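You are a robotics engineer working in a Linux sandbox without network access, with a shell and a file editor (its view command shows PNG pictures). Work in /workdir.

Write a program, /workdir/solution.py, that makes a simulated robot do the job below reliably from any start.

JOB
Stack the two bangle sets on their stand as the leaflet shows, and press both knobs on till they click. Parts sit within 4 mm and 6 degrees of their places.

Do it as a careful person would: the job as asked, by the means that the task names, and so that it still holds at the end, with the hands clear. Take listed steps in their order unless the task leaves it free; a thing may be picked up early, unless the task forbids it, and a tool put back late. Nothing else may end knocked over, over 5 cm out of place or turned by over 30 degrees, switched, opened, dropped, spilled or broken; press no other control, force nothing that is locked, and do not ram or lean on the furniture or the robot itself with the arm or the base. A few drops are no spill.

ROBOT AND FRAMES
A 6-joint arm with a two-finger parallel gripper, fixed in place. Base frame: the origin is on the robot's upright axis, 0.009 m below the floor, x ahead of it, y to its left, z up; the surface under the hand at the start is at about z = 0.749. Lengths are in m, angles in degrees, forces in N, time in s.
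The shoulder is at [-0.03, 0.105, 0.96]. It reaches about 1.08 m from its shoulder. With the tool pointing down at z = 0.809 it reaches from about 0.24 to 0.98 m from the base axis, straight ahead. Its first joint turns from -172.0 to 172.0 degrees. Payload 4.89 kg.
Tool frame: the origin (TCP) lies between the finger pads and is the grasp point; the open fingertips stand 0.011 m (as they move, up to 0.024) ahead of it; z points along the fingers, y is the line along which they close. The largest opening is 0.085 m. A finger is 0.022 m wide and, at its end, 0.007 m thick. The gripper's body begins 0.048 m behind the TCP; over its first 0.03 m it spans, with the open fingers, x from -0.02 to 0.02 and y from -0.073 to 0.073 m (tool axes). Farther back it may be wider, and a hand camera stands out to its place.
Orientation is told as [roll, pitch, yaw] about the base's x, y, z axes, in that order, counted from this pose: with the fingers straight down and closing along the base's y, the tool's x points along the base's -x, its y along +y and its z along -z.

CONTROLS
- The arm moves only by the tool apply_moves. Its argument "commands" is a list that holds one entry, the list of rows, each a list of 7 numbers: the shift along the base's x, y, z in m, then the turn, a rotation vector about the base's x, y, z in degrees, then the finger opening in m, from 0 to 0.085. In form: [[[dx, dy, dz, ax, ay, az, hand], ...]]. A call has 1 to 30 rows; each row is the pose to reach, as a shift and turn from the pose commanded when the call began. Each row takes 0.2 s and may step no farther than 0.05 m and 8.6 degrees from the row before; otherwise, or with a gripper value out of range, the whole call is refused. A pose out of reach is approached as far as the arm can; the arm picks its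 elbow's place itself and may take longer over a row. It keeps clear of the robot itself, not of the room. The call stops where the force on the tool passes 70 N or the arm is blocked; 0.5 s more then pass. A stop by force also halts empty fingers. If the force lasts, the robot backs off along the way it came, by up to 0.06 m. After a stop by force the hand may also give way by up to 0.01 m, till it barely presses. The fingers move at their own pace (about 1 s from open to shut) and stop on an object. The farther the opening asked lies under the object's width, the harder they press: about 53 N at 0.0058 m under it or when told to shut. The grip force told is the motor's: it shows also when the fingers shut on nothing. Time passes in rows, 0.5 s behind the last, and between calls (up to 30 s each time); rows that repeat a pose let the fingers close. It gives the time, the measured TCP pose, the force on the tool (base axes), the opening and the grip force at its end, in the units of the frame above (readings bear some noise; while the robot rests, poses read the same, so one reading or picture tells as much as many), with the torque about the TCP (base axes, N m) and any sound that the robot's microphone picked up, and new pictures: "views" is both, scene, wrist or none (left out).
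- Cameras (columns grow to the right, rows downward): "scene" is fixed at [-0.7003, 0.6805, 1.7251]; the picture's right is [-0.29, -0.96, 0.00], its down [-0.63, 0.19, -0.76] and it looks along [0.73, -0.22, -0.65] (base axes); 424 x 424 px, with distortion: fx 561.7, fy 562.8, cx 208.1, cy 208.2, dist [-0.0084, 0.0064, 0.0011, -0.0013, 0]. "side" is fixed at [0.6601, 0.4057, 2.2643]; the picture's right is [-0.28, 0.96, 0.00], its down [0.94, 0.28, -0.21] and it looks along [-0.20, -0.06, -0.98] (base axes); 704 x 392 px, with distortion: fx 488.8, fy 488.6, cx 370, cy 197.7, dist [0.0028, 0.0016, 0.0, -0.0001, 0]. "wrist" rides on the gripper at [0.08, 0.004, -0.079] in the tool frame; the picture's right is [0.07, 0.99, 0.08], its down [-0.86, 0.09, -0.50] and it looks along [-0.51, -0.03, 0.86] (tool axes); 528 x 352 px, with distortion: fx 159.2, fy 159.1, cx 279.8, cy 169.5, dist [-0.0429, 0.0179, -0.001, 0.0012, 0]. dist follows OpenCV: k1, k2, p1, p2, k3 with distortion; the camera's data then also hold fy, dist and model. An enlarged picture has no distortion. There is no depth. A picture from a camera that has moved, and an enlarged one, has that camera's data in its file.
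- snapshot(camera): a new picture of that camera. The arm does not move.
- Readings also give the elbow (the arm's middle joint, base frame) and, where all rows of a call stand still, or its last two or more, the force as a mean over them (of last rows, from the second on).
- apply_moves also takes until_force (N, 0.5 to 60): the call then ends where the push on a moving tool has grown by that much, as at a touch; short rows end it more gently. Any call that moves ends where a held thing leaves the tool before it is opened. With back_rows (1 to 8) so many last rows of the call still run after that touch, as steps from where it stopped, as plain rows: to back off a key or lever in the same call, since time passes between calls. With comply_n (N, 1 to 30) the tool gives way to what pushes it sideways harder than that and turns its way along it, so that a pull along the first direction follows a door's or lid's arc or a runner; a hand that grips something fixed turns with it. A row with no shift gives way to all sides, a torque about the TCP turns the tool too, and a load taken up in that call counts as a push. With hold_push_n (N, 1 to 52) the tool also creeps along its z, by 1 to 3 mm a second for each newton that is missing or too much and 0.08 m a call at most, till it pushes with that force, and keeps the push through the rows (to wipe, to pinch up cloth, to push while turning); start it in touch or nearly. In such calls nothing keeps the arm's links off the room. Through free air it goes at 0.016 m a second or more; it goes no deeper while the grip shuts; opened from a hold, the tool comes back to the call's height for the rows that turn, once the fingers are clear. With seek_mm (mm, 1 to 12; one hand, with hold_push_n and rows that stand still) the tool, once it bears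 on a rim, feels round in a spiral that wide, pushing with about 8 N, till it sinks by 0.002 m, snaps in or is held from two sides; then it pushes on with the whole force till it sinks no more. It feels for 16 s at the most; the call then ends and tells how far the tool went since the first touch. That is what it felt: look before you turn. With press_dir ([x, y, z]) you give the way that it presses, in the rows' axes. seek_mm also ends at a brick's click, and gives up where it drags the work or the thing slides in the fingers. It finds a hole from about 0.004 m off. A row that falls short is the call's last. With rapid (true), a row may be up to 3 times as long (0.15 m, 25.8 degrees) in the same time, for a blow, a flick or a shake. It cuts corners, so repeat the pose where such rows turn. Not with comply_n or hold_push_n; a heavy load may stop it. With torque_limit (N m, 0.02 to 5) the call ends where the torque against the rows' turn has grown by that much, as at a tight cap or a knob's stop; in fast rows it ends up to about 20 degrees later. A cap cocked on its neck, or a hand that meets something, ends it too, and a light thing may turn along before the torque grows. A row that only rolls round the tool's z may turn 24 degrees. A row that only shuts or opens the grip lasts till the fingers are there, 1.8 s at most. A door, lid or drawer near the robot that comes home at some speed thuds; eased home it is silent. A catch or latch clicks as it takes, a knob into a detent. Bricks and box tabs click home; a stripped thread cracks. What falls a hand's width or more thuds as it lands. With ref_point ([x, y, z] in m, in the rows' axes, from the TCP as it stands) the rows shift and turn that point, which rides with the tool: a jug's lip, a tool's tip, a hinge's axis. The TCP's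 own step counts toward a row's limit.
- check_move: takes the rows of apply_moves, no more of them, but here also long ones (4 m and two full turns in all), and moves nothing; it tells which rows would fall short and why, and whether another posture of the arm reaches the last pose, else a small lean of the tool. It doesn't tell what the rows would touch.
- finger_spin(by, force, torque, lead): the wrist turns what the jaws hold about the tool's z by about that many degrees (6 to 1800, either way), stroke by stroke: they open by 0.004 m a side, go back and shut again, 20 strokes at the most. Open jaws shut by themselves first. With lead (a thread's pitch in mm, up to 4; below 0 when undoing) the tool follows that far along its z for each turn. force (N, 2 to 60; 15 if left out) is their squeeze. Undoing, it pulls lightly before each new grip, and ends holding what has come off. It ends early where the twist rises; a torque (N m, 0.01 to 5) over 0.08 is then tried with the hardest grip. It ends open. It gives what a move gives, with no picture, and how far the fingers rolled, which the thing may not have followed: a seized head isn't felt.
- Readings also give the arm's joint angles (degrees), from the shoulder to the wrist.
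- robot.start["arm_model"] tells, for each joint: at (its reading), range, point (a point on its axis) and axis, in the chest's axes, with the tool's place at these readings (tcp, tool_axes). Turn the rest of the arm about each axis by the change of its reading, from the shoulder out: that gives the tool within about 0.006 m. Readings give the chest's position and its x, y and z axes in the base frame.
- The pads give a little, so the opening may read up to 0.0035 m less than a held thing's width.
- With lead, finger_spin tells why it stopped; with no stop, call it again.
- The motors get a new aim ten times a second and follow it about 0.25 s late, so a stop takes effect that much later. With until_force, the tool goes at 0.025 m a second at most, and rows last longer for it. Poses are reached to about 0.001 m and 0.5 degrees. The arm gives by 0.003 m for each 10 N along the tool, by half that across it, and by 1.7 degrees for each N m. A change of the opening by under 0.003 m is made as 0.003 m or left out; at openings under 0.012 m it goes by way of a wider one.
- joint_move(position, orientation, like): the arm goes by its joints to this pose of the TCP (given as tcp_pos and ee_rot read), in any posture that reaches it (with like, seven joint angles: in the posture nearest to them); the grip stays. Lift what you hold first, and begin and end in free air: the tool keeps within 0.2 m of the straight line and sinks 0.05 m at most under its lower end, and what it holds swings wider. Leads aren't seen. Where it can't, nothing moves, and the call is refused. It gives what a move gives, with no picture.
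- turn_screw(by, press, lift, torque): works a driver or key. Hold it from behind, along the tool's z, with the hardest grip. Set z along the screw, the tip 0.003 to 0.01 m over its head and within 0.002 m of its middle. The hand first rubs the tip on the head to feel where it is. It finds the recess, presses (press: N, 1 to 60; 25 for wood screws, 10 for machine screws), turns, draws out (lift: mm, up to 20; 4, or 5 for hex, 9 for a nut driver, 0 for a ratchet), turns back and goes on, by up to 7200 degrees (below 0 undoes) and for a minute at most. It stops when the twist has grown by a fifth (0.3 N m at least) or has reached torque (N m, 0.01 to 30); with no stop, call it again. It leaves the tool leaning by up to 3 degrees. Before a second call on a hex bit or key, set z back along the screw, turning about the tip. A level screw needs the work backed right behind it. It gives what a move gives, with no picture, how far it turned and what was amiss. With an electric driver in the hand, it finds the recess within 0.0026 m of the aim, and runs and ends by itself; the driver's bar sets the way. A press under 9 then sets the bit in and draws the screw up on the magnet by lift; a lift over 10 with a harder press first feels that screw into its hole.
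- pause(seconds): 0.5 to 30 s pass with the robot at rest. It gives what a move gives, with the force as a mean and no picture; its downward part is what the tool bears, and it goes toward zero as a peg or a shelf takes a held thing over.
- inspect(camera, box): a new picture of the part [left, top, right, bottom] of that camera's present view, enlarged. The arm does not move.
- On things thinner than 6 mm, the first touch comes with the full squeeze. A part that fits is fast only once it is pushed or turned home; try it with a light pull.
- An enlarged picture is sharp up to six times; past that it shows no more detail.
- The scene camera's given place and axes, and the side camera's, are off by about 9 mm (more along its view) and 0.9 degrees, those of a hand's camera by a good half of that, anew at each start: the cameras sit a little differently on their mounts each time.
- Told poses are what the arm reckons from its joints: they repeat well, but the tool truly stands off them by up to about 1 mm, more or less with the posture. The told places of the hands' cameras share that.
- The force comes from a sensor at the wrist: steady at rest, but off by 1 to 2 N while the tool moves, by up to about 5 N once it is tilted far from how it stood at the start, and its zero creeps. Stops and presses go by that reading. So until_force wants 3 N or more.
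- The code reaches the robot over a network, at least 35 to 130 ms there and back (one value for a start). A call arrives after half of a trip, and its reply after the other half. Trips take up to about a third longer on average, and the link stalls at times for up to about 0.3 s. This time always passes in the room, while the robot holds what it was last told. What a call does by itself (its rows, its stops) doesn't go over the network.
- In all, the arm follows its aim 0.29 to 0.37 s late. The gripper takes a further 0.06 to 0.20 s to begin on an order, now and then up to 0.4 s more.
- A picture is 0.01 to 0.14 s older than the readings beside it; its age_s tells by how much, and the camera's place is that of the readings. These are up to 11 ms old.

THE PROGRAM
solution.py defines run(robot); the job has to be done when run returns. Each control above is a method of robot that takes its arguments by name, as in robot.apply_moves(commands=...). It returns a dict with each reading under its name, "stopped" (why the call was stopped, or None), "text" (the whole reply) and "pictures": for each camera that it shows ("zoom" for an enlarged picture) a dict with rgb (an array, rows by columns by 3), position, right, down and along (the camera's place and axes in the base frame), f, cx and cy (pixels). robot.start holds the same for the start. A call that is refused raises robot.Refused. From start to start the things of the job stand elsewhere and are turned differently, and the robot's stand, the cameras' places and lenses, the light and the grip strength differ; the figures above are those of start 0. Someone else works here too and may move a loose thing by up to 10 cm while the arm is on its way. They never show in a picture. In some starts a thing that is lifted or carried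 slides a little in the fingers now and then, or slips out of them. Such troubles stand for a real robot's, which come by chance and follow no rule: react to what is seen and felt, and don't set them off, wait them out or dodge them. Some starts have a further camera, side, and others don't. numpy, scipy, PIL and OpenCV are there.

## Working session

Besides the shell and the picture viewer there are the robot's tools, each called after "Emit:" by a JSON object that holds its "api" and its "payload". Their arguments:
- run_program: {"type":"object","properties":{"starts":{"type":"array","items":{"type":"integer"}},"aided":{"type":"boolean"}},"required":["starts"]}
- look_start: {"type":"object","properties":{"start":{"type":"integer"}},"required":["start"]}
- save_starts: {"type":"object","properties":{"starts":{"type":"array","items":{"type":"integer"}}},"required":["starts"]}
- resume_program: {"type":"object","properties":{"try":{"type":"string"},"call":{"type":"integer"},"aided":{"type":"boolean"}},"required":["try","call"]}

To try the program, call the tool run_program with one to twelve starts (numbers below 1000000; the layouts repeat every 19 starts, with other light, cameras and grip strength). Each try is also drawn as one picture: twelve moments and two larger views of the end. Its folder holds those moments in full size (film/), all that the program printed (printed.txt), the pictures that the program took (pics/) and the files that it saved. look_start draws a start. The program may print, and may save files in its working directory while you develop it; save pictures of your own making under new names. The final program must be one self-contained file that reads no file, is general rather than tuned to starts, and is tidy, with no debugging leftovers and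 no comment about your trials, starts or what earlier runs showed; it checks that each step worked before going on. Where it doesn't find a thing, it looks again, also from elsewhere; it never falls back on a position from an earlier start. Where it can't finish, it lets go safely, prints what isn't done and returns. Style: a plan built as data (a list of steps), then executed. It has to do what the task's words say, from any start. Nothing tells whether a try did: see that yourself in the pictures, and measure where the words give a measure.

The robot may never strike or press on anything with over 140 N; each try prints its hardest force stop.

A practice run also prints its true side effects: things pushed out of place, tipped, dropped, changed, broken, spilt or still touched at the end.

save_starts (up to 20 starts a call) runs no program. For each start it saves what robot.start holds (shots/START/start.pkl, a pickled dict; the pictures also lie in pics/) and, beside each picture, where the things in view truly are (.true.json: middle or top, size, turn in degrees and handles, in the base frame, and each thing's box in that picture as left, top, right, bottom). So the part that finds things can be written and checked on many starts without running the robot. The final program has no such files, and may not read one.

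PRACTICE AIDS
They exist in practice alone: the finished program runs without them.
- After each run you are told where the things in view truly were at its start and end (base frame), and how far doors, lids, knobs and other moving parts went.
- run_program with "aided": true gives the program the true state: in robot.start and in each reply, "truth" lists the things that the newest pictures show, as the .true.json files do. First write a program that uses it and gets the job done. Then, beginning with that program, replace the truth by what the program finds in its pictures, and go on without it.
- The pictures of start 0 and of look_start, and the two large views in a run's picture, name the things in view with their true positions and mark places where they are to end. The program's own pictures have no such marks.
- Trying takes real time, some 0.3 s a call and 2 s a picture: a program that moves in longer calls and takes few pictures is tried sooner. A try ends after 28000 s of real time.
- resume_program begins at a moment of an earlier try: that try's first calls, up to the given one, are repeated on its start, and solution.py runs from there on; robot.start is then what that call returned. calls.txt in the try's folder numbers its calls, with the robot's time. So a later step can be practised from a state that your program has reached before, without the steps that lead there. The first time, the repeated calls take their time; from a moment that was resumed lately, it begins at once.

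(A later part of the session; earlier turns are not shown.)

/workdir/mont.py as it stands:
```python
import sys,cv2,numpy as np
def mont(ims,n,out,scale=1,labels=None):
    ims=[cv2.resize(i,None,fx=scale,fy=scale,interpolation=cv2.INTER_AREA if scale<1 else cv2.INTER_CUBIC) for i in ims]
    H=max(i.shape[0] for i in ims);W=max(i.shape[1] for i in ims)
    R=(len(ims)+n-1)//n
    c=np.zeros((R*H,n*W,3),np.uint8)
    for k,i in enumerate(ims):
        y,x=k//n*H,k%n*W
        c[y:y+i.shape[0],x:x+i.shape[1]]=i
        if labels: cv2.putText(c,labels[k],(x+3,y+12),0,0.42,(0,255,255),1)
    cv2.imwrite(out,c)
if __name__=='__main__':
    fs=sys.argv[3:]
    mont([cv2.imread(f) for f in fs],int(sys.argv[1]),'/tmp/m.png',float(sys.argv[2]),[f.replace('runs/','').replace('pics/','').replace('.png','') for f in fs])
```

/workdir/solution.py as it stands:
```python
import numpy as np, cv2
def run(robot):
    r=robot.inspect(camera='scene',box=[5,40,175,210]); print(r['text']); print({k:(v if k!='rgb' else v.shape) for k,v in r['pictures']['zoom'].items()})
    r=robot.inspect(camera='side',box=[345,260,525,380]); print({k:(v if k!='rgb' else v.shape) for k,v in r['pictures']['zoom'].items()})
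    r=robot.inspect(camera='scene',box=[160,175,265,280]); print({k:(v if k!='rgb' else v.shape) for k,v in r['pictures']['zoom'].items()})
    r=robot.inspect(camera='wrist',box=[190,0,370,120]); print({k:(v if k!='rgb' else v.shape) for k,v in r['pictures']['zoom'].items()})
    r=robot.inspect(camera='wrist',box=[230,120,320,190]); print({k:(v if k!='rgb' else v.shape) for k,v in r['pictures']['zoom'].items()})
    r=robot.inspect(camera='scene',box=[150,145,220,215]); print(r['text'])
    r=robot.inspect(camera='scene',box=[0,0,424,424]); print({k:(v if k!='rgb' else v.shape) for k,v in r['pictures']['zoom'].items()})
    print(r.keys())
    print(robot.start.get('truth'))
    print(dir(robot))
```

```bash
cd /workdir; cat > summ.py <<'E'
import json,pickle,numpy as np,os
def things(s):
    d=pickle.load(open(f'shots/{s}/start.pkl','rb'))
    th={}
    for c in d['pictures']:
        for t in json.load(open(f'shots/{s}/pics/000_{c}.true.json'))['things']:
            th[(t['name'],tuple(t.get('centre',t.get('top'))))]=t
    return d,list(th.values())
if __name__=='__main__':
  for s in range(40):
    d,th=things(s)
    parts=[t for t in th if t['name'].split()[0] in('gold','green','red','stand')]
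    ax=np.array(d['arm_model']['point'][0][:2])
    r=[np.linalg.norm(np.array(t['centre'][:2])-ax) for t in parts]
    P=np.array([t['centre'][:2] for t in parts])
    D=np.linalg.norm(P[:,None]-P[None],axis=2)+np.eye(len(P))
    st=th[0]
    print(s,''.join({'gold':'Y','green':'G','red':'R','stand':'K'}[t['name'].split()[0]] for t in parts),len(d['pictures']),ax,d['chest position'],'r %.2f %.2f'%(min(r),max(r)),'stand r %.2f'%np.linalg.norm(np.array(st['centre'][:2])-ax),'mind %.3f'%D.min(),'tilt',max(t['tilt'] for t in th),st['size'][0],d['joint angles'],[(t['name'],t['size']) for t in th if 'bangle' not in t['name'] and 'knob' not in t['name']])
E
python3 summ.py
```

```text
0 YYGGRRGGYYKK 3 [0.06 0.  ] [-0.0, 0.0, 0.96] r 0.28 0.78 stand r 0.41 mind 0.102 tilt 0 0.21 [40.7, 2.6, 0.0, 96.3, 98.9, 90.0, 40.7] [('leaflet', [0.41, 0.188, 0.259])]
1 YYGGRRGGYYKK 3 [0.06 0.  ] [-0.0, -0.0002, 0.9599] r 0.35 0.81 stand r 0.57 mind 0.082 tilt 0 0.208 [40.9, -5.2, 0.0, 105.9, 100.7, 90.0, 40.9] []
2 YYGGRRGGYYKK 3 [0.06 0.  ] [-0.0001, -0.0002, 0.96] r 0.35 0.76 stand r 0.52 mind 0.108 tilt 0 0.23 [-11.5, 0.3, 0.0, 103.9, 104.2, 90.0, -11.5] []
3 YYGGRRGGYYKK 3 [0.06 0.  ] [-0.0001, -0.0002, 0.9601] r 0.40 0.88 stand r 0.53 mind 0.111 tilt 0 0.226 [-71.9, -6.7, 0.0, 108.5, 101.9, 90.0, -72.0] []
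4 YYGGRRGGYYKK 3 [0.06 0.  ] [0.0, 0.0001, 0.9598] r 0.35 0.84 stand r 0.60 mind 0.102 tilt 0 0.217 [84.5, 1.8, 0.0, 92.7, 94.5, 90.0, 84.5] []
5 YYGGRRGGYYKK 3 [0.06 0.  ] [-0.0, -0.0, 0.9599] r 0.47 0.90 stand r 0.59 mind 0.103 tilt 0 0.22 [58.0, 18.3, 0.0, 89.0, 107.3, 90.0, 58.1] [('leaflet', [0.399, 0.183, 0.252])]
6 YYGGRRGGYYKK 3 [0.06 0.  ] [0.0001, -0.0, 0.9599] r 0.49 0.92 stand r 0.62 mind 0.101 tilt 0 0.226 [8.3, 0.3, 0.0, 100.8, 101.0, 90.0, 8.4] [('spray bottle', [0.111, 0.058, 0.27])]
7 YYGGRRGGYYKK 3 [0.06 0.  ] [0.0001, -0.0001, 0.9599] r 0.38 0.71 stand r 0.44 mind 0.091 tilt 0 0.224 [26.4, -8.7, 0.0, 117.5, 108.8, 90.1, 26.3] [('cotton bud pot', [0.074, 0.074, 0.095])]
8 YYGGRRGGYYKK 3 [0.06 0.  ] [0.0002, 0.0001, 0.9601] r 0.38 0.86 stand r 0.60 mind 0.085 tilt 0 0.217 [-1.7, 6.7, 0.0, 94.7, 101.4, 90.0, -1.7] [('toilet roll', [0.112, 0.112, 0.098])]
9 YYGGRRGGYYKK 3 [0.06 0.  ] [0.0001, -0.0001, 0.9599] r 0.44 0.97 stand r 0.62 mind 0.098 tilt 0 0.223 [85.0, 12.2, 0.0, 82.5, 94.8, 90.0, 85.0] []
10 YYGGRRGGYYKK 3 [0.06 0.  ] [-0.0001, 0.0001, 0.96] r 0.41 0.89 stand r 0.72 mind 0.085 tilt 0 0.204 [58.3, 14.5, 0.0, 95.1, 109.6, 90.0, 58.4] []
11 YYGGRRGGYYKK 3 [0.06 0.  ] [0.0, 0.0001, 0.9601] r 0.45 0.83 stand r 0.57 mind 0.078 tilt 0 0.222 [-13.8, -5.2, 0.0, 102.8, 97.7, 89.9, -13.7] []
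12 YYGGRRGGYYKK 3 [0.06 0.  ] [-0.0001, -0.0, 0.96] r 0.47 0.77 stand r 0.44 mind 0.089 tilt 0 0.204 [23.9, -4.5, 0.0, 104.9, 100.4, 90.0, 23.9] [('face wash tube', [0.074, 0.051, 0.187])]
13 YYGGRRGGYYKK 3 [0.06 0.  ] [0.0001, 0.0001, 0.96] r 0.57 1.02 stand r 0.74 mind 0.110 tilt 0 0.211 [17.9, 3.7, 0.0, 107.0, 110.7, 90.0, 17.8] []
14 YYGGRRGGYYKK 3 [0.06 0.  ] [-0.0, 0.0001, 0.9601] r 0.40 0.86 stand r 0.54 mind 0.102 tilt 0 0.235 [-0.2, 9.2, 0.0, 92.8, 102.0, 90.1, -0.1] [('face wash tube', [0.074, 0.051, 0.187])]
15 YYGGRRGGYYKK 3 [0.06 0.  ] [0.0001, -0.0002, 0.96] r 0.34 0.80 stand r 0.56 mind 0.076 tilt 0 0.212 [-11.0, -8.7, 0.0, 104.2, 95.6, 90.0, -10.9] []
16 YYGGRRGGYYKK 3 [0.06 0.  ] [0.0002, -0.0001, 0.96] r 0.44 0.96 stand r 0.52 mind 0.093 tilt 0 0.229 [31.8, 2.5, 0.0, 101.8, 104.3, 90.0, 31.8] []
17 YYGGRRGGYYKK 3 [0.06 0.  ] [-0.0001, -0.0002, 0.9602] r 0.39 0.97 stand r 0.53 mind 0.138 tilt 0 0.212 [43.5, -8.5, 0.0, 118.5, 109.9, 90.0, 43.5] []
18 YYGGRRGGYYKK 3 [0.06 0.  ] [-0.0002, 0.0001, 0.9601] r 0.37 0.84 stand r 0.40 mind 0.107 tilt 0 0.232 [1.0, -9.7, 0.0, 105.1, 95.3, 90.0, 1.0] [('toilet roll', [0.112, 0.112, 0.098])]
19 YYGGRRGGYYKK 3 [0.06 0.  ] [0.0001, 0.0001, 0.9602] r 0.28 0.78 stand r 0.41 mind 0.102 tilt 0 0.21 [5.9, 1.4, 0.0, 98.0, 99.5, 90.0, 5.9] []
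20 YYGGRRGGYYKK 3 [0.06 0.  ] [0.0003, -0.0001, 0.96] r 0.35 0.81 stand r 0.57 mind 0.082 tilt 0 0.208 [33.3, -5.6, 0.0, 114.2, 108.6, 90.0, 33.3] []
21 YYGGRRGGYYKK 3 [0.06 0.  ] [-0.0002, 0.0, 0.9599] r 0.35 0.76 stand r 0.52 mind 0.108 tilt 0 0.23 [-1.3, 1.7, 0.0, 106.9, 108.6, 90.0, -1.3] []
22 YYGGRRGGYYKK 3 [0.06 0.  ] [-0.0001, -0.0002, 0.9602] r 0.40 0.88 stand r 0.53 mind 0.111 tilt 0 0.226 [5.6, -0.1, 0.0, 95.9, 95.8, 90.0, 5.6] []
23 YYGGRRGGYYKK 3 [0.06 0.  ] [0.0002, -0.0, 0.9599] r 0.35 0.84 stand r 0.60 mind 0.102 tilt 0 0.217 [40.4, 3.6, 0.0, 103.1, 106.9, 89.9, 40.5] [('leaflet', [0.452, 0.207, 0.286])]
24 YYGGRRGGYYKK 3 [0.06 0.  ] [-0.0002, -0.0, 0.96] r 0.47 0.90 stand r 0.59 mind 0.103 tilt 0 0.22 [7.0, -15.0, 0.0, 107.7, 92.8, 90.0, 7.0] []
25 YYGGRRGGYYKK 3 [0.06 0.  ] [-0.0001, -0.0, 0.96] r 0.49 0.92 stand r 0.62 mind 0.102 tilt 0 0.226 [-21.6, 11.4, 0.0, 90.5, 101.9, 90.0, -21.5] [('spray bottle', [0.111, 0.058, 0.27])]
26 YYGGRRGGYYKK 3 [0.06 0.  ] [0.0, -0.0, 0.96] r 0.38 0.71 stand r 0.44 mind 0.091 tilt 0 0.224 [57.0, -9.7, 0.0, 118.3, 108.7, 90.0, 56.9] []
27 YYGGRRGGYYKK 3 [0.06 0.  ] [-0.0, 0.0, 0.9601] r 0.38 0.86 stand r 0.60 mind 0.085 tilt 0 0.217 [-15.5, 2.5, 0.0, 101.2, 103.7, 90.1, -15.5] [('toilet roll', [0.112, 0.112, 0.098])]
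28 YYGGRRGGYYKK 3 [0.06 0.  ] [0.0001, 0.0, 0.96] r 0.44 0.97 stand r 0.62 mind 0.098 tilt 0 0.223 [18.4, -1.4, 0.0, 109.7, 108.2, 90.0, 18.5] []
29 YYGGRRGGYYKK 3 [0.06 0.  ] [-0.0, 0.0, 0.96] r 0.41 0.89 stand r 0.72 mind 0.085 tilt 0 0.204 [30.7, -8.1, 0.0, 118.6, 110.6, 90.0, 30.9] [('toothpaste tube', [0.056, 0.036, 0.165])]
30 YYGGRRGGYYKK 3 [0.06 0.  ] [0.0, -0.0, 0.96] r 0.45 0.83 stand r 0.57 mind 0.078 tilt 0 0.222 [33.6, 4.9, 0.0, 102.1, 107.1, 90.0, 33.6] []
31 YYGGRRGGYYKK 3 [0.06 0.  ] [0.0001, 0.0, 0.9599] r 0.47 0.77 stand r 0.44 mind 0.089 tilt 0 0.204 [-12.7, -1.1, 0.0, 95.6, 94.5, 90.0, -12.7] [('face wash tube', [0.074, 0.051, 0.187]), ('toothpaste tube', [0.056, 0.036, 0.165])]
32 YYGGRRGGYYKK 3 [0.06 0.  ] [-0.0001, 0.0, 0.96] r 0.57 1.02 stand r 0.74 mind 0.111 tilt 0 0.211 [-20.6, 10.4, 0.0, 84.6, 95.0, 90.0, -20.6] [('washing powder box', [0.19, 0.098, 0.235])]
33 YYGGRRGGYYKK 3 [0.06 0.  ] [0.0, -0.0001, 0.96] r 0.40 0.86 stand r 0.54 mind 0.102 tilt 0 0.235 [8.4, 2.1, 0.0, 93.4, 95.5, 90.0, 8.4] [('face wash tube', [0.074, 0.051, 0.187])]
34 YYGGRRGGYYKK 3 [0.06 0.  ] [0.0001, -0.0, 0.9601] r 0.34 0.80 stand r 0.56 mind 0.076 tilt 0 0.212 [-9.6, -1.0, 0.0, 96.5, 95.5, 90.0, -9.6] []
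35 YYGGRRGGYYKK 3 [0.06 0.  ] [-0.0001, -0.0, 0.9601] r 0.44 0.96 stand r 0.52 mind 0.093 tilt 0 0.229 [38.6, -0.4, 0.0, 109.2, 108.7, 90.0, 38.5] []
36 YYGGRRGGYYKK 3 [0.06 0.  ] [0.0, -0.0001, 0.9601] r 0.39 0.97 stand r 0.53 mind 0.138 tilt 0 0.212 [21.4, -12.5, 0.0, 119.6, 107.1, 90.0, 21.0] []
37 YYGGRRGGYYKK 3 [0.06 0.  ] [-0.0001, 0.0001, 0.9601] r 0.37 0.84 stand r 0.40 mind 0.107 tilt 0 0.232 [23.7, 12.1, 0.0, 94.8, 106.9, 89.9, 23.7] [('toilet roll', [0.112, 0.112, 0.098])]
38 YYGGRRGGYYKK 3 [0.06 0.  ] [-0.0001, 0.0001, 0.9601] r 0.28 0.78 stand r 0.41 mind 0.102 tilt 0 0.21 [-15.9, 6.1, 0.0, 99.2, 105.3, 90.0, -15.9] []
39 YYGGRRGGYYKK 3 [0.06 0.  ] [-0.0001, 0.0002, 0.9599] r 0.35 0.81 stand r 0.57 mind 0.082 tilt 0 0.208 [-19.5, -0.9, 0.0, 108.2, 107.3, 89.9, -19.5] []
```

```bash
cd /workdir; mkdir -p dev; cat > dev/base.py <<'E'
import numpy as np, cv2, json
from scipy.spatial.transform import Rotation as Rot
np.set_printoptions(precision=4,suppress=True,linewidth=160)
R0=np.diag([-1.,1,-1])
def axes(yaw,lean=0):
    return Rot.from_euler('yz',[lean,yaw],degrees=True).as_matrix()@R0
class Dev:
    def __init__(s,robot):
        s.r=robot; s.last=robot.start; s.w=robot.start['pictures'].get('wrist') or robot.snapshot(camera='wrist')['pictures']['wrist']; s.op=0.085
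        R=s.R; s.cR=R.T@np.array([s.w['right'],s.w['down'],s.w['along']]).T; s.ct=R.T@(s.w['position']-s.p)
        j=s.last['joint angles']; s.yaw=j[0]-j[6]; s.lean=0
    @property
    def p(s): return np.array(s.last['tcp_pos'])
    @property
    def R(s): return Rot.from_euler('xyz',s.last['ee_rot'],degrees=True).as_matrix()@R0
    def go(s,p,yaw=None,lean=None,op=None,step=0.04,say=False,**kw):
        yaw=s.yaw if yaw is None else yaw; lean=s.lean if lean is None else lean
        if op is not None: s.op=op
        a=np.r_[s.p,s.yaw,s.lean]; b=np.r_[p,yaw,lean]
        n=int(max(np.linalg.norm(b[:3]-a[:3])/step,np.linalg.norm(b[3:]-a[3:])/7.5))+1
        P=[a+(b-a)*(i+1)/n for i in range(n)]
        for i in range(0,n,20):
            rows=[[*map(float,q[:3]-s.p),*map(float,Rot.from_matrix(axes(q[3],q[4])@s.R.T).as_rotvec(degrees=True)),s.op] for q in P[i:i+20]]
            s.last=s.r.apply_moves(commands=[rows],**kw)
            if s.last['stopped']: break
        s.yaw,s.lean=yaw,lean
        if say or s.last['stopped']: s.say(b)
        return s.last
    def say(s,b=None):
        l=s.last
        print('goal',b,{k:v for k,v in l.items() if k not in('text','pictures','truth','elbow','chest position','chest axes','joint angles')})
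    def grip(s,op):
        s.op=op; s.last=s.r.apply_moves(commands=[[[0,0,0,0,0,0,op]]*2]); s.say()
    def zoom(s,pt,rad):
        c=s.cR.T@(s.R.T@(np.array(pt)-s.p)-s.ct); w=s.w
        K=np.array([[w['f'],0,w['cx']],[0,w['fy'],w['cy']],[0,0,1]])
        u=cv2.projectPoints(c[None],np.zeros(3),np.zeros(3),K,w['dist'])[0].ravel()
        h=min(rad*w['f']/c[2],175); u=np.clip(u,[1.5*h,h],[528-1.5*h,352-h])
        return s.r.inspect(camera='wrist',box=[int(u[0]-1.5*h),int(u[1]-h),int(u[0]+1.5*h),int(u[1]+h)])
def radial(p):
    d=np.array(p[:2])-[0.06,0]; return np.degrees(np.arctan2(d[1],d[0])-np.arcsin(0.134/np.linalg.norm(d)))
E
cat > dev/e1.py <<'E'
def run(robot):
    d=Dev(robot); T=robot.start['truth']; st=T[0]; z0,z1=st['foot_top_z']; sc=st['size'][0]/0.22
    c=np.array(st['centre']); y0=radial(c)
    print(d.cR,d.ct)
    for dy,ln in [(0,0),(-80,0),(-160,0),(-160,30),(-80,30),(0,30),(80,30),(160,0),(80,0),(80,-25)]:
        R=axes(y0+dy,ln); ax=R@d.cR@np.array([0,-0.25,1]); ax/=np.linalg.norm(ax)
        p=np.r_[c[:2],z0+0.08]-0.24*ax-R@d.ct
        d.go(p,y0+dy,ln,say=True); d.zoom(np.r_[c[:2],z0+0.07],0.1)
    d.go(d.p+[0,0,0.1],lean=0)
    for t in (T[1],T[5],T[11]):
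        c=np.array(t['centre']); y0=radial(c)
        for ln,dist in [(-35,0.24),(0,0.19)]:
            R=axes(y0+70,ln); ax=R@d.cR@np.array([0,-0.1,1]); ax/=np.linalg.norm(ax)
            p=c-dist*ax-R@d.ct
            d.go(np.r_[d.p[:2],z0+0.2]); d.go(np.r_[p[:2],z0+0.2],y0+70,ln); d.go(p); d.zoom(c,0.04)
E
cat dev/base.py dev/e1.py > solution.py
```

```text
(no output)
```

Emit:
{"api": "run_program", "payload": {"starts": [0], "aided": true}}

```text
start 0: the program crashed; ended at 9 s after 9 calls; force stops 0; side effects: none; picture: runs/004_start0/film.png
truly, at the start (base frame, m): bangle stand middle [0.246, 0.369, 0.801], turned 37.0 degrees; gold bangle middle [0.542, 0.351, 0.756], turned 38.0 degrees; gold bangle middle [0.483, 0.437, 0.756], turned -144.0 degrees; green bangle middle [0.345, 0.286, 0.755], turned 171.0 degrees; green bangle middle [0.101, 0.474, 0.755], turned -167.0 degrees; red bangle middle [0.616, 0.121, 0.755], turned -89.0 degrees; red bangle middle [0.1, 0.639, 0.755], turned -9.0 degrees; green bangle middle [0.281, 0.533, 0.755], turned 161.0 degrees; green bangle middle [0.588, -0.064, 0.755], turned 167.0 degrees; gold bangle middle [0.322, 0.101, 0.756], turned 44.0 degrees; gold bangle middle [0.511, 0.156, 0.756], turned 169.0 degrees; stand knob middle [0.423, 0.352, 0.765], turned -146.0 degrees; stand knob middle [0.828, 0.129, 0.765], turned -180.0 degrees; purple bangle middle [0.338, 0.661, 0.755], turned 142.0 degrees; leaflet middle [0.673, 0.591, 0.878], turned -55.0 degrees
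truly, at the end (base frame, m): bangle stand middle [0.246, 0.369, 0.801], turned 37.0 degrees; gold bangle middle [0.542, 0.351, 0.756], turned 38.0 degrees; gold bangle middle [0.483, 0.437, 0.756], turned -144.0 degrees; green bangle middle [0.345, 0.286, 0.755], turned 171.0 degrees; green bangle middle [0.101, 0.474, 0.755], turned -167.0 degrees; red bangle middle [0.616, 0.121, 0.755], turned -89.0 degrees; red bangle middle [0.1, 0.639, 0.755], turned -9.0 degrees; green bangle middle [0.281, 0.533, 0.755], turned 161.0 degrees; green bangle middle [0.588, -0.064, 0.755], turned 167.0 degrees; gold bangle middle [0.322, 0.101, 0.756], turned 44.0 degrees; gold bangle middle [0.511, 0.156, 0.756], turned 169.0 degrees; stand knob middle [0.423, 0.352, 0.765], turned -146.0 degrees; stand knob middle [0.828, 0.129, 0.765], turned -180.0 degrees; purple bangle middle [0.338, 0.661, 0.755], turned 142.0 degrees
[[ 0.0641 -0.8605 -0.5054]
 [ 0.9951  0.0939 -0.0335]
 [ 0.0763 -0.5007  0.8622]] [ 0.0807  0.0041 -0.0795]
goal [ 0.249   0.3847  0.9794 44.3272  0.    ] {'stopped': None, 't': 1.9, 'tcp_pos': [0.249, 0.3844, 0.9793], 'ee_rot': [-0.1, 0.0, 44.6], 'wrist_force': [0.0, 0.4, -0.3], 'moment': [-0.06, -0.01, 0.01], 'opening': 0.0851, 'grasp_force': 0.0, "joints allow a turn about the tool's z of": [170.0, -170.0]}
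goal [  0.262    0.3688   0.9794 -35.6728   0.    ] {'stopped': None, 't': 4.8, 'tcp_pos': [0.2623, 0.3684, 0.9791], 'ee_rot': [0.0, 0.2, -36.2], 'wrist_force': [0.0, 0.9, 0.3], 'moment': [-0.16, -0.01, 0.0], 'opening': 0.0851, 'grasp_force': 0.0, "joints allow a turn about the tool's z of": [90.0, -250.0]}
goal [   0.2486    0.3532    0.9794 -115.6728    0.    ] {'stopped': None, 't': 7.7, 'tcp_pos': [0.2484, 0.3536, 0.9798], 'ee_rot': [0.2, -0.2, -115.4], 'wrist_force': [0.3, 0.3, 0.1], 'moment': [-0.05, 0.04, -0.01], 'opening': 0.0851, 'grasp_force': 0.0, "joints allow a turn about the tool's z of": [10.0, -330.0]}
goal [   0.2168    0.287     0.9527 -115.6728   30.    ] {'stopped': None, 't': 8.8, 'tcp_pos': [0.2391, 0.3339, 0.9718], 'ee_rot': [-0.1, 9.1, -115.4], 'wrist_force': [-0.3, 0.7, 0.5], 'moment': [-0.14, -0.02, -0.01], 'opening': 0.0851, 'grasp_force': 0.1, 'out of reach, approached as far as the arm can': "row 2 (row 2: the arm would meet the robot's body; short by 0.008 m and 3.0 degrees)", "joints allow a turn about the tool's z of": [20.0, -330.0]}
Traceback (most recent call last):
  File "solution.py", line 49, in run
    d.go(p,y0+dy,ln,say=True); d.zoom(np.r_[c[:2],z0+0.07],0.1)
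    ~~~~^^^^^^^^^^^^^^^^^^^^^
  File "solution.py", line 24, in go
    s.last=s.r.apply_moves(commands=[rows],**kw)
           ~~~~~~~~~~~~~~~^^^^^^^^^^^^^^^^^^^^^^
Refused: row 1 steps farther than a row can; nothing moved
```

```bash
cd /workdir; python3 - <<'E'
s=open('dev/base.py').read()
a=s.index('    def go('); b=s.index('    def say(')
s=s[:a]+'''    def sync(s):
        j=s.last['joint angles']; y=s.last['ee_rot'][2]; y+=360*round((j[0]-j[6]-y)/360)
        s.yaw=y; s.lean=s.last['ee_rot'][1]; s.cp=s.p; s.cmdR=s.R
    def go(s,p,yaw=None,lean=None,op=None,step=0.04,say=False,**kw):
        yaw=s.yaw if yaw is None else yaw; lean=s.lean if lean is None else lean
        if op is not None: s.op=op
        a=np.r_[s.cp,s.yaw,s.lean]; b=np.r_[p,yaw,lean]
        n=int(max(np.linalg.norm(b[:3]-a[:3])/step,np.linalg.norm(b[3:]-a[3:])/7.5))+1
        P=[a+(b-a)*(i+1)/n for i in range(n)]
        for i in range(0,n,20):
            rows=[[*map(float,q[:3]-s.cp),*map(float,Rot.from_matrix(axes(q[3],q[4])@s.cmdR.T).as_rotvec(degrees=True)),s.op] for q in P[i:i+20]]
            s.last=s.r.apply_moves(commands=[rows],**kw)
            q=P[i:i+20][-1]; s.cp=q[:3]; s.cmdR=axes(q[3],q[4]); s.yaw,s.lean=q[3:]
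            if s.last['stopped'] or 'out of reach' in s.last['text']:
                s.sync(); say=True; break
        if say: s.say(b)
        return s.last
'''+s[b:]
s=s.replace("j=s.last['joint angles']; s.yaw=j[0]-j[6]; s.lean=0","s.sync()")
s=s.replace("'joint angles')})","'joint angles',\"joints allow a turn about the tool's z of\")})")
open('dev/base.py','w').write(s)
E
cat >> dev/e1.py <<'E'
    d.go(np.r_[d.p[:2],z0+0.2],lean=0)
    for op in (0.085,0.07,0.06,0.04,0.02,0.0):
        d.grip(op); d.zoom(d.p+[0,0,-0.01],0.045)
E
cat dev/base.py dev/e1.py > solution.py
```

```text
(no output)
```

Emit:
{"api": "run_program", "payload": {"starts": [11,2], "aided": true}}

```text
start 11: the program ran to its end; ended at 70 s after 58 calls; force stops 0; side effects: none; picture: runs/005_start11/film.png
truly, at the start (base frame, m): bangle stand middle [0.386, 0.463, 0.8], turned -140.0 degrees; gold bangle middle [0.402, 0.714, 0.753], turned 38.0 degrees; gold bangle middle [0.647, 0.262, 0.753], turned 14.0 degrees; green bangle middle [0.835, 0.285, 0.751], turned -168.0 degrees; green bangle middle [0.388, 0.312, 0.751], turned 37.0 degrees; red bangle middle [0.357, 0.634, 0.751], turned -139.0 degrees; red bangle middle [0.132, 0.515, 0.751], turned 20.0 degrees; green bangle middle [0.064, 0.693, 0.751], turned 24.0 degrees; green bangle middle [0.611, 0.622, 0.751], turned -84.0 degrees; gold bangle middle [0.24, 0.762, 0.753], turned 31.0 degrees; gold bangle middle [0.56, 0.419, 0.753], turned 134.0 degrees; stand knob middle [0.207, 0.536, 0.762], turned 129.0 degrees; stand knob middle [0.603, 0.33, 0.762], turned 118.0 degrees
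truly, at the end (base frame, m): bangle stand middle [0.386, 0.463, 0.8], turned -140.0 degrees; gold bangle middle [0.402, 0.714, 0.753], turned 38.0 degrees; gold bangle middle [0.647, 0.262, 0.753], turned 14.0 degrees; green bangle middle [0.835, 0.285, 0.751], turned -168.0 degrees; green bangle middle [0.388, 0.312, 0.751], turned 37.0 degrees; red bangle middle [0.357, 0.634, 0.751], turned -139.0 degrees; red bangle middle [0.132, 0.515, 0.751], turned 20.0 degrees; green bangle middle [0.064, 0.693, 0.751], turned 24.0 degrees; green bangle middle [0.611, 0.622, 0.751], turned -84.0 degrees; gold bangle middle [0.24, 0.762, 0.753], turned 31.0 degrees; gold bangle middle [0.56, 0.419, 0.753], turned 134.0 degrees; stand knob middle [0.207, 0.536, 0.762], turned 129.0 degrees; stand knob middle [0.603, 0.33, 0.762], turned 118.0 degrees; purple bangle middle [0.378, 0.813, 0.751], turned 121.0 degrees
'grasp_force': 0.1}
goal [  0.3313   0.5611   0.9452 121.162   30.    ] {'stopped': None, 't': 22.1, 'tcp_pos': [0.3311, 0.5613, 0.945], 'ee_rot': [-0.1, 30.1, 121.2], 'wrist_force': [0.5, -0.6, 1.0], 'moment': [0.13, 0.1, -0.02], 'opening': 0.0851, 'grasp_force': 0.1}
goal [  0.35     0.4533   0.9852 201.162    0.    ] {'stopped': None, 't': 25.3, 'tcp_pos': [0.3504, 0.4529, 0.9854], 'ee_rot': [-0.4, 0.0, -158.9], 'wrist_force': [0.1, -0.7, -0.3], 'moment': [0.11, 0.01, -0.01], 'opening': 0.0851, 'grasp_force': 0.0}
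goal [  0.3702   0.4968   0.9852 121.162    0.    ] {'stopped': None, 't': 28.4, 'tcp_pos': [0.3699, 0.4969, 0.9849], 'ee_rot': [0.1, 0.2, 121.1], 'wrist_force': [0.4, -1.4, -0.2], 'moment': [0.19, 0.03, 0.01], 'opening': 0.0851, 'grasp_force': 0.0}
goal [  0.407    0.4358   0.9859 121.162  -25.    ] {'stopped': None, 't': 30.0, 'tcp_pos': [0.4072, 0.4362, 0.9862], 'ee_rot': [-0.1, -25.3, 121.3], 'wrist_force': [-0.3, -1.1, -0.3], 'moment': [0.17, -0.04, -0.06], 'opening': 0.0851, 'grasp_force': 0.1}
goal None {'stopped': None, 't': 61.6, 'tcp_pos': [0.1965, 0.5542, 0.945], 'ee_rot': [-0.2, 0.2, 130.8], 'wrist_force': [-0.4, -0.8, 0.2], 'mean force': [-0.3, -1.02, 0.14], 'moment': [0.14, -0.05, -0.02], 'opening': 0.0851, 'grasp_force': 0.0}
goal None {'stopped': None, 't': 63.2, 'tcp_pos': [0.1965, 0.5542, 0.945], 'ee_rot': [-0.2, 0.2, 130.8], 'wrist_force': [-0.4, -1.0, 0.3], 'mean force': [-0.3, -1.05, 0.17], 'moment': [0.17, -0.07, -0.01], 'opening': 0.0703, 'grasp_force': 0.2}
goal None {'stopped': None, 't': 64.7, 'tcp_pos': [0.1965, 0.5542, 0.945], 'ee_rot': [-0.2, 0.2, 130.8], 'wrist_force': [-0.3, -1.0, 0.1], 'mean force': [-0.31, -1.07, 0.16], 'moment': [0.17, -0.05, -0.02], 'opening': 0.0603, 'grasp_force': 0.1}
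goal None {'stopped': None, 't': 66.3, 'tcp_pos': [0.1965, 0.5542, 0.945], 'ee_rot': [-0.2, 0.2, 130.8], 'wrist_force': [-0.2, -1.1, 0.2], 'mean force': [-0.31, -1.02, 0.16], 'moment': [0.18, -0.04, -0.01], 'opening': 0.0403, 'grasp_force': 0.0}
goal None {'stopped': None, 't': 68.0, 'tcp_pos': [0.1965, 0.5542, 0.945], 'ee_rot': [-0.2, 0.2, 130.8], 'wrist_force': [-0.4, -1.1, 0.2], 'mean force': [-0.33, -1.03, 0.16], 'moment': [0.18, -0.07, -0.01], 'opening': 0.0204, 'grasp_force': 0.0}
goal None {'stopped': None, 't': 69.6, 'tcp_pos': [0.1965, 0.5542, 0.945], 'ee_rot': [-0.2, 0.2, 130.8], 'wrist_force': [-0.4, -1.2, 0.0], 'mean force': [-0.31, -1.06, 0.17], 'moment': [0.2, -0.06, -0.02], 'opening': 0.0, 'grasp_force': 54.4}

start 2: the program ran to its end; ended at 70 s after 58 calls; force stops 0; side effects: none; picture: runs/005_start2/film.png
truly, at the start (base frame, m): bangle stand middle [0.371, 0.417, 0.803], turned -36.0 degrees; gold bangle middle [0.431, 0.554, 0.754], turned -68.0 degrees; gold bangle middle [0.478, 0.223, 0.754], turned 77.0 degrees; green bangle middle [0.528, 0.506, 0.753], turned -151.0 degrees; green bangle middle [0.176, 0.753, 0.753], turned 5.0 degrees; red bangle middle [0.092, 0.655, 0.753], turned 111.0 degrees; red bangle middle [0.321, 0.304, 0.753], turned 177.0 degrees; green bangle middle [0.345, 0.196, 0.753], turned -113.0 degrees; green bangle middle [0.295, 0.577, 0.753], turned 132.0 degrees; gold bangle middle [0.692, 0.118, 0.754], turned -88.0 degrees; gold bangle middle [0.015, 0.428, 0.754], turned 85.0 degrees; stand knob middle [0.166, 0.442, 0.764], turned -50.0 degrees; stand knob middle [0.531, 0.332, 0.764], turned -135.0 degrees
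truly, at the end (base frame, m): bangle stand middle [0.371, 0.417, 0.803], turned -36.0 degrees; gold bangle middle [0.431, 0.554, 0.754], turned -68.0 degrees; gold bangle middle [0.478, 0.223, 0.754], turned 77.0 degrees; green bangle middle [0.528, 0.506, 0.753], turned -151.0 degrees; green bangle middle [0.176, 0.753, 0.753], turned 5.0 degrees; red bangle middle [0.092, 0.655, 0.753], turned 111.0 degrees; red bangle middle [0.321, 0.304, 0.753], turned 177.0 degrees; green bangle middle [0.345, 0.196, 0.753], turned -113.0 degrees; green bangle middle [0.295, 0.577, 0.753], turned 132.0 degrees; gold bangle middle [0.692, 0.118, 0.754], turned -88.0 degrees; gold bangle middle [0.015, 0.428, 0.754], turned 85.0 degrees; stand knob middle [0.166, 0.442, 0.764], turned -50.0 degrees; stand knob middle [0.531, 0.332, 0.764], turned -135.0 degrees; purple bangle middle [0.35, 0.726, 0.753], turned 108.0 degrees
pening': 0.0852, 'grasp_force': 0.0}
goal [  0.316    0.5021   0.9469 118.3571  30.    ] {'stopped': None, 't': 22.1, 'tcp_pos': [0.3161, 0.5021, 0.9469], 'ee_rot': [-0.1, 30.1, 118.3], 'wrist_force': [0.2, -1.1, 0.0], 'moment': [0.26, 0.02, -0.02], 'opening': 0.0852, 'grasp_force': 0.1}
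goal [  0.3479   0.4009   0.9812 198.3571   0.    ] {'stopped': None, 't': 25.3, 'tcp_pos': [0.3478, 0.4008, 0.9819], 'ee_rot': [-0.2, -0.2, -161.7], 'wrist_force': [0.0, -0.2, -0.2], 'moment': [0.01, 0.02, 0.0], 'opening': 0.0852, 'grasp_force': 0.1}
goal [  0.3511   0.437    0.9812 118.3571   0.    ] {'stopped': None, 't': 28.4, 'tcp_pos': [0.3512, 0.437, 0.9811], 'ee_rot': [0.0, 0.1, 118.3], 'wrist_force': [0.4, 0.2, -0.5], 'moment': [-0.04, 0.05, -0.01], 'opening': 0.0852, 'grasp_force': 0.1}
goal [  0.3835   0.377    0.9781 118.3571 -25.    ] {'stopped': None, 't': 30.0, 'tcp_pos': [0.3838, 0.3772, 0.9786], 'ee_rot': [-0.4, -25.1, 118.5], 'wrist_force': [0.0, 0.3, 0.1], 'moment': [-0.1, 0.04, 0.04], 'opening': 0.0852, 'grasp_force': 0.0}
goal None {'stopped': None, 't': 61.4, 'tcp_pos': [0.1556, 0.4481, 0.9464], 'ee_rot': [0.2, -0.1, 129.4], 'wrist_force': [-0.8, 0.0, 0.2], 'mean force': [-0.93, -0.01, 0.11], 'moment': [0.0, -0.12, -0.01], 'opening': 0.0852, 'grasp_force': 0.0}
goal None {'stopped': None, 't': 63.1, 'tcp_pos': [0.1556, 0.4481, 0.9464], 'ee_rot': [0.2, -0.1, 129.4], 'wrist_force': [-0.9, 0.1, 0.2], 'mean force': [-0.91, 0.01, 0.08], 'moment': [-0.01, -0.13, 0.0], 'opening': 0.0704, 'grasp_force': 0.1}
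goal None {'stopped': None, 't': 64.7, 'tcp_pos': [0.1556, 0.4481, 0.9464], 'ee_rot': [0.2, -0.1, 129.4], 'wrist_force': [-0.8, 0.1, 0.1], 'mean force': [-0.88, 0.01, 0.15], 'moment': [-0.01, -0.12, 0.0], 'opening': 0.0604, 'grasp_force': 0.1}
goal None {'stopped': None, 't': 66.3, 'tcp_pos': [0.1556, 0.4481, 0.9464], 'ee_rot': [0.2, -0.1, 129.4], 'wrist_force': [-1.0, 0.1, 0.1], 'mean force': [-0.89, -0.02, 0.15], 'moment': [-0.01, -0.14, 0.0], 'opening': 0.04, 'grasp_force': 0.3}
goal None {'stopped': None, 't': 68.0, 'tcp_pos': [0.1556, 0.4481, 0.9464], 'ee_rot': [0.2, -0.1, 129.4], 'wrist_force': [-0.7, 0.0, 0.1], 'mean force': [-0.91, -0.03, 0.1], 'moment': [0.01, -0.11, 0.0], 'opening': 0.02, 'grasp_force': 0.0}
goal None {'stopped': None, 't': 69.6, 'tcp_pos': [0.1556, 0.4481, 0.9464], 'ee_rot': [0.2, -0.1, 129.4], 'wrist_force': [-0.9, 0.0, 0.1], 'mean force': [-0.91, -0.04, 0.1], 'moment': [0.01, -0.14, 0.0], 'opening': 0.0, 'grasp_force': 68.9}
```

```bash
cd /workdir; ls runs/005_start11/pics | grep png | tr '\n' ' '; python3 mont.py 4 0.8 runs/005_start11/pics/*_zoom.png
```

```text
000_scene.png 000_side.png 000_wrist.png 002_zoom.png 005_zoom.png 007_zoom.png 009_zoom.png 012_zoom.png 014_zoom.png 017_zoom.png 019_zoom.png 022_zoom.png 024_zoom.png 030_zoom.png 035_zoom.png 039_zoom.png 044_zoom.png 049_zoom.png 054_zoom.png 057_zoom.png 060_zoom.png 062_zoom.png 064_zoom.png 066_zoom.png 069_zoom.png 
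```

View /tmp/m.png

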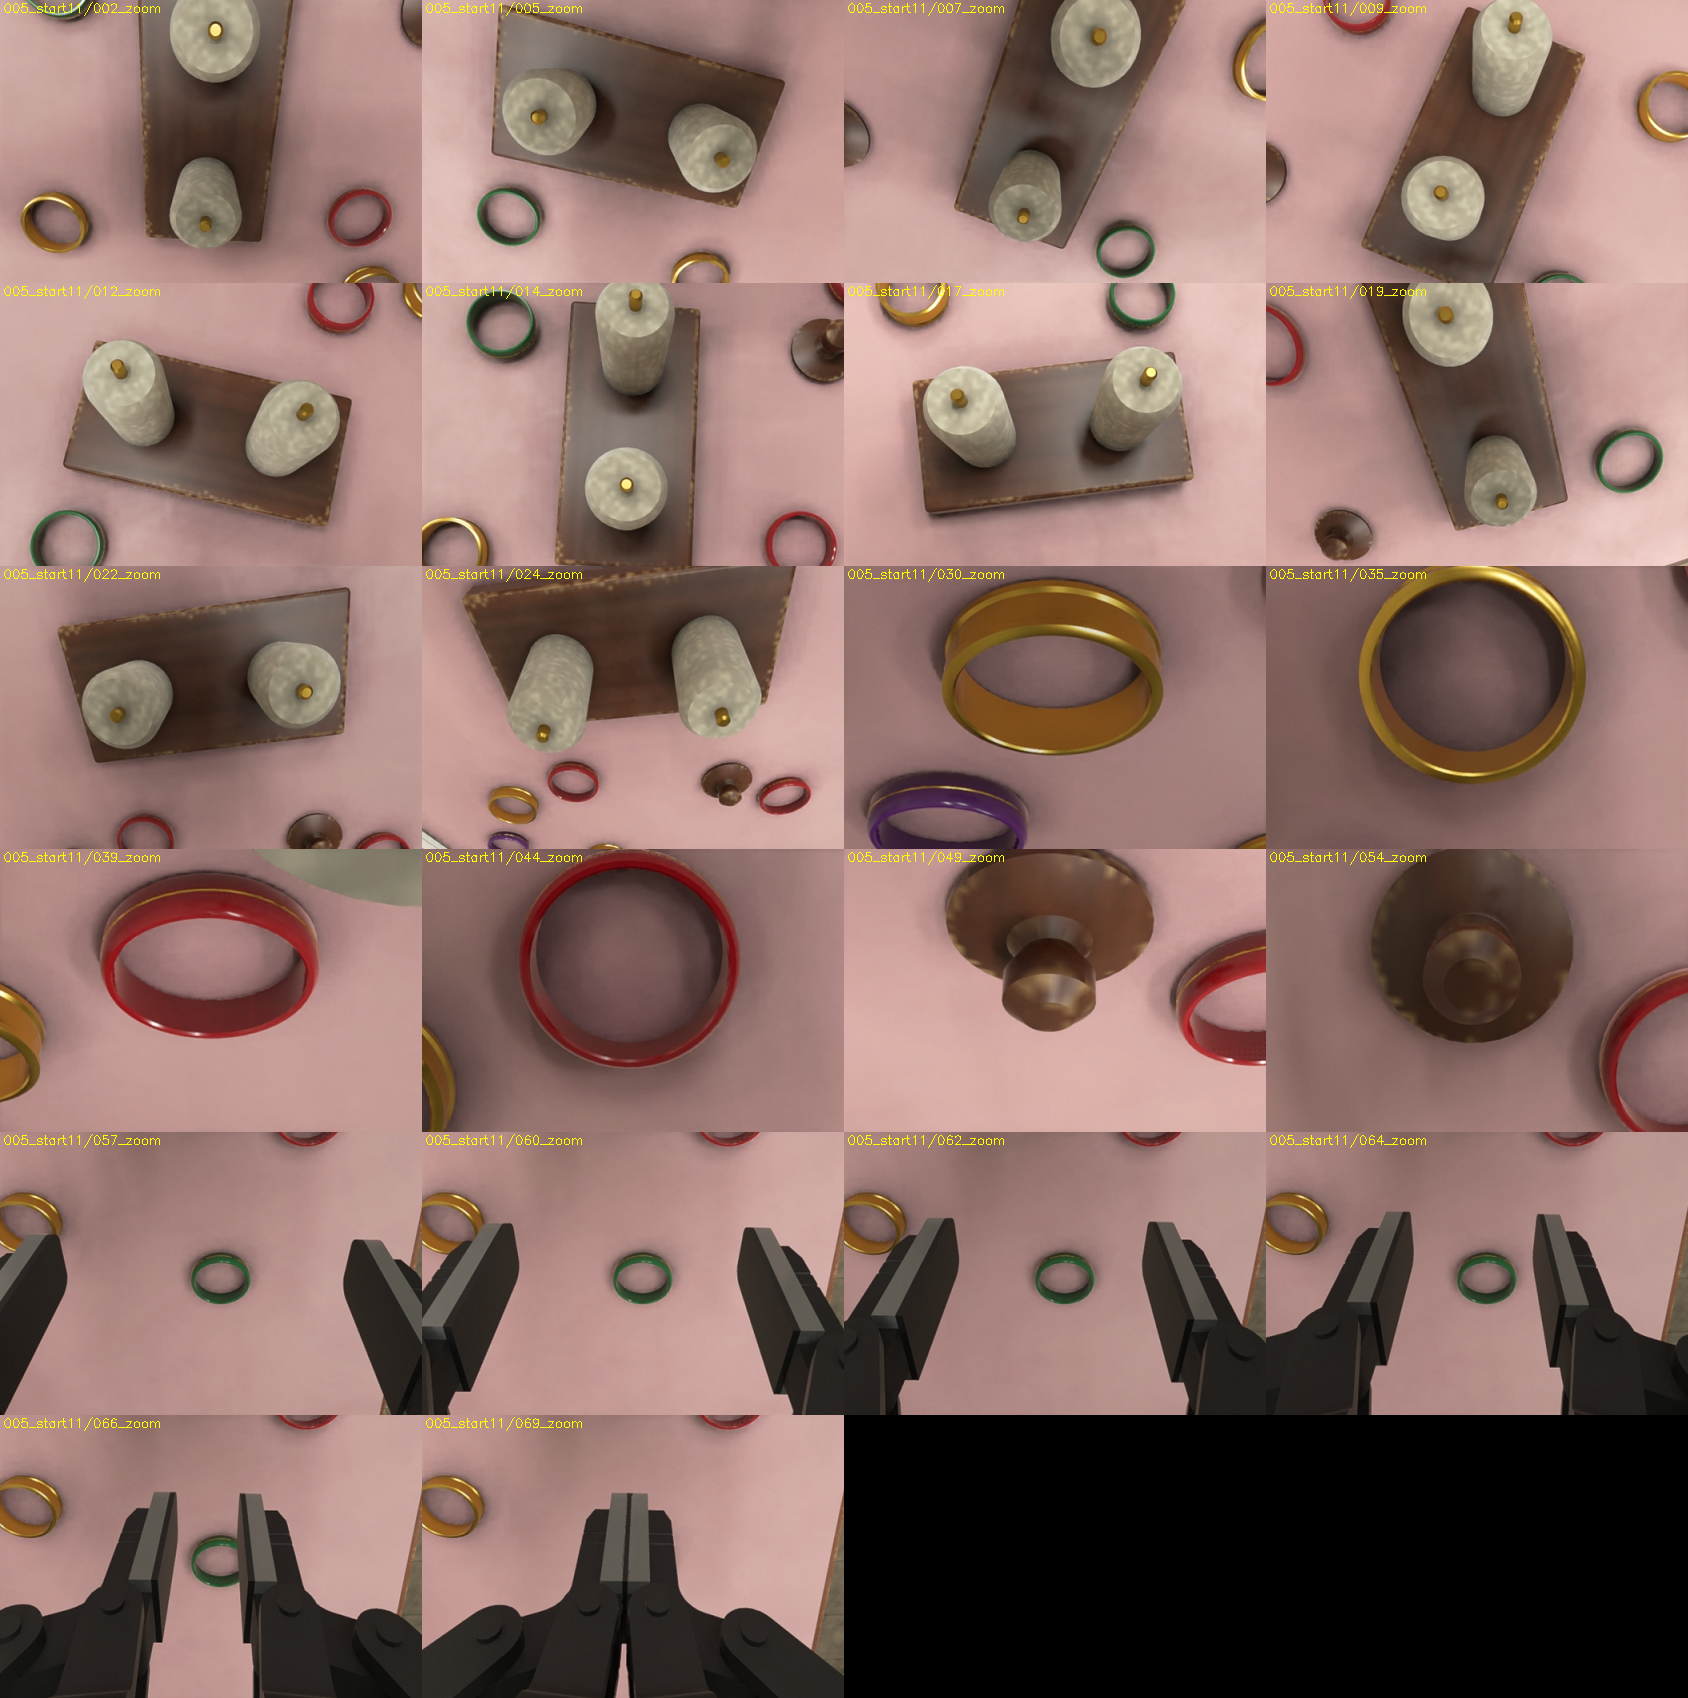

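```bash
cd /workdir; cat > dev/geo.py <<'E'
import numpy as np, cv2, json, glob, sys
sys.path.insert(0,'/workdir')
from mont import mont
from summ import things
from scipy.spatial.transform import Rotation as Rot
from scipy.optimize import least_squares
np.set_printoptions(precision=4,suppress=True,linewidth=160)
def load(run):
    V=[]
    for f in sorted(glob.glob(f'runs/{run}/pics/*_zoom.png')):
        j=json.load(open(f[:-3]+'json')); U,_,W=np.linalg.svd(np.array([j['right'],j['down'],j['along']]).T)
        V.append(dict(im=cv2.imread(f),R=U@W,t=np.array(j['position']),f=j['f'],c=np.array([j['cx'],j['cy']])))
    return V
def pose(v,h): return v['R']@Rot.from_rotvec(h[3:6]).as_matrix(), v['t']+v['R']@h[:3]
def proj(v,P,h=np.zeros(6)):
    R,t=pose(v,h); q=(np.asarray(P)-t)@R
    return q[...,:2]/q[...,2:]*v['f']+v['c']-0.5
def solve(run,s):
    V=load(run); d,T=things(s); st=T[0]; sc=st['size'][0]/0.22; a=np.radians(st['yaw']); z0,z1=st['foot_top_z']
    P=np.array([[st['centre'][0]+k*0.055*sc*np.cos(a),st['centre'][1]+k*0.055*sc*np.sin(a),z1-0.005] for k in(-1,1)])
    obs=[]
    for i,v in enumerate(V[:10]):
        im=cv2.GaussianBlur(v['im'].astype(np.float32),(0,0),0.7); m=(im[...,0]/(im[...,1]+1)<0.62).astype(np.uint8)
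        cs,_=cv2.findContours(m,cv2.RETR_LIST,cv2.CHAIN_APPROX_NONE)
        for k in range(2):
            u=proj(v,P[k])
            for c in cs:
                M=cv2.moments(cv2.convexHull(c))
                if 100<M['m00']<900:
                    q=np.array([M['m10'],M['m01']])/M['m00']
                    if np.linalg.norm(q-u)<30: obs.append((i,k,q))
    def res(x): return np.concatenate([proj(V[i],x[6+3*k:9+3*k],x[:6])-q for i,k,q in obs])
    r=least_squares(res,np.r_[np.zeros(6),P.ravel()],x_scale=1e-3)
    Q=r.x[6:].reshape(2,3)
    print(len(obs),'rms',r.fun.std(),'h',r.x[:3],np.degrees(r.x[3:6]),'\n',Q,Q.mean(0),st['centre'],z0,z1,'spacing/sc',np.linalg.norm(Q[0]-Q[1])/sc)
    return V,T,r.x[:6],Q,sc,z0
if __name__=='__main__':
  for run,s in(('005_start2',2),('005_start11',11)):
    V,T,h,Q,sc,z0=solve(run,s)
  # side elevation: warp to the vertical plane through the axis, 8 px per nominal mm
  def elev(v,c,zr,k=8):
    R,t=pose(v,h); d=(t-np.r_[c[:2],0])[:2]; d/=np.linalg.norm(d); e=np.array([-d[1],d[0],0])
    xs=np.arange(-35,35,1/k); zs=np.arange(zr[1],zr[0],-1/k)
    P=np.r_[c[:2],z0]+xs[None,:,None]*e*sc/1e3+zs[:,None,None]*np.array([0,0,1])*sc/1e3
    u=proj(v,P,h).astype(np.float32); im=cv2.remap(v['im'],u[...,0],u[...,1],cv2.INTER_CUBIC)
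    return im
  def over(v,c,prof,k=3):
    u=proj(v,np.r_[c[:2],z0+np.mean([p[1] for p in prof])*sc/1e3],h)
    im=cv2.resize(v['im'],None,fx=k,fy=k,interpolation=cv2.INTER_CUBIC)
    A=np.linspace(0,2*np.pi,48,endpoint=False); allp=[]
    for r,z in prof:
        P=np.r_[c[:2],z0]+np.c_[r*np.cos(A),r*np.sin(A),z+0*A]*sc/1e3
        for q in (proj(v,P,h)+0.5)*k-0.5: cv2.circle(im,tuple(np.round(q).astype(int)),1,(255,255,0),-1); allp.append(q)
    allp=np.array(allp); a=np.maximum(allp.min(0)-25,0).astype(int); b=(allp.max(0)+25).astype(int)
    return im[a[1]:b[1],a[0]:b[0]]
  post=[(24,20),(24,92),(20,100),(4,100),(4,109),(3,110)]
  ims=[over(V[9],Q[0],post),over(V[6],Q[0],post),over(V[5],Q[0],post),over(V[5],Q[1],post)]
  mont(ims,4,'/tmp/m.png')
E
python3 dev/geo.py
```

```text
20 rms 0.4616394885741999 h [-0.0014  0.0083 -0.0208] [-0.1908  0.3184 -0.4566] 
 [[0.3202 0.4536 0.8584]
 [0.4223 0.38   0.8579]] [0.3712 0.4168 0.8582] [0.371, 0.417, 0.803] 0.746 0.861 spacing/sc 0.12040783265800499
19 rms 0.45115172665128633 h [0.0016 0.0066 0.0098] [-0.1401 -0.2437  0.3914] 
 [[0.4295 0.4978 0.8502]
 [0.344  0.428  0.8502]] [0.3868 0.4629 0.8502] [0.386, 0.463, 0.8] 0.745 0.856 spacing/sc 0.10937455892435399
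```

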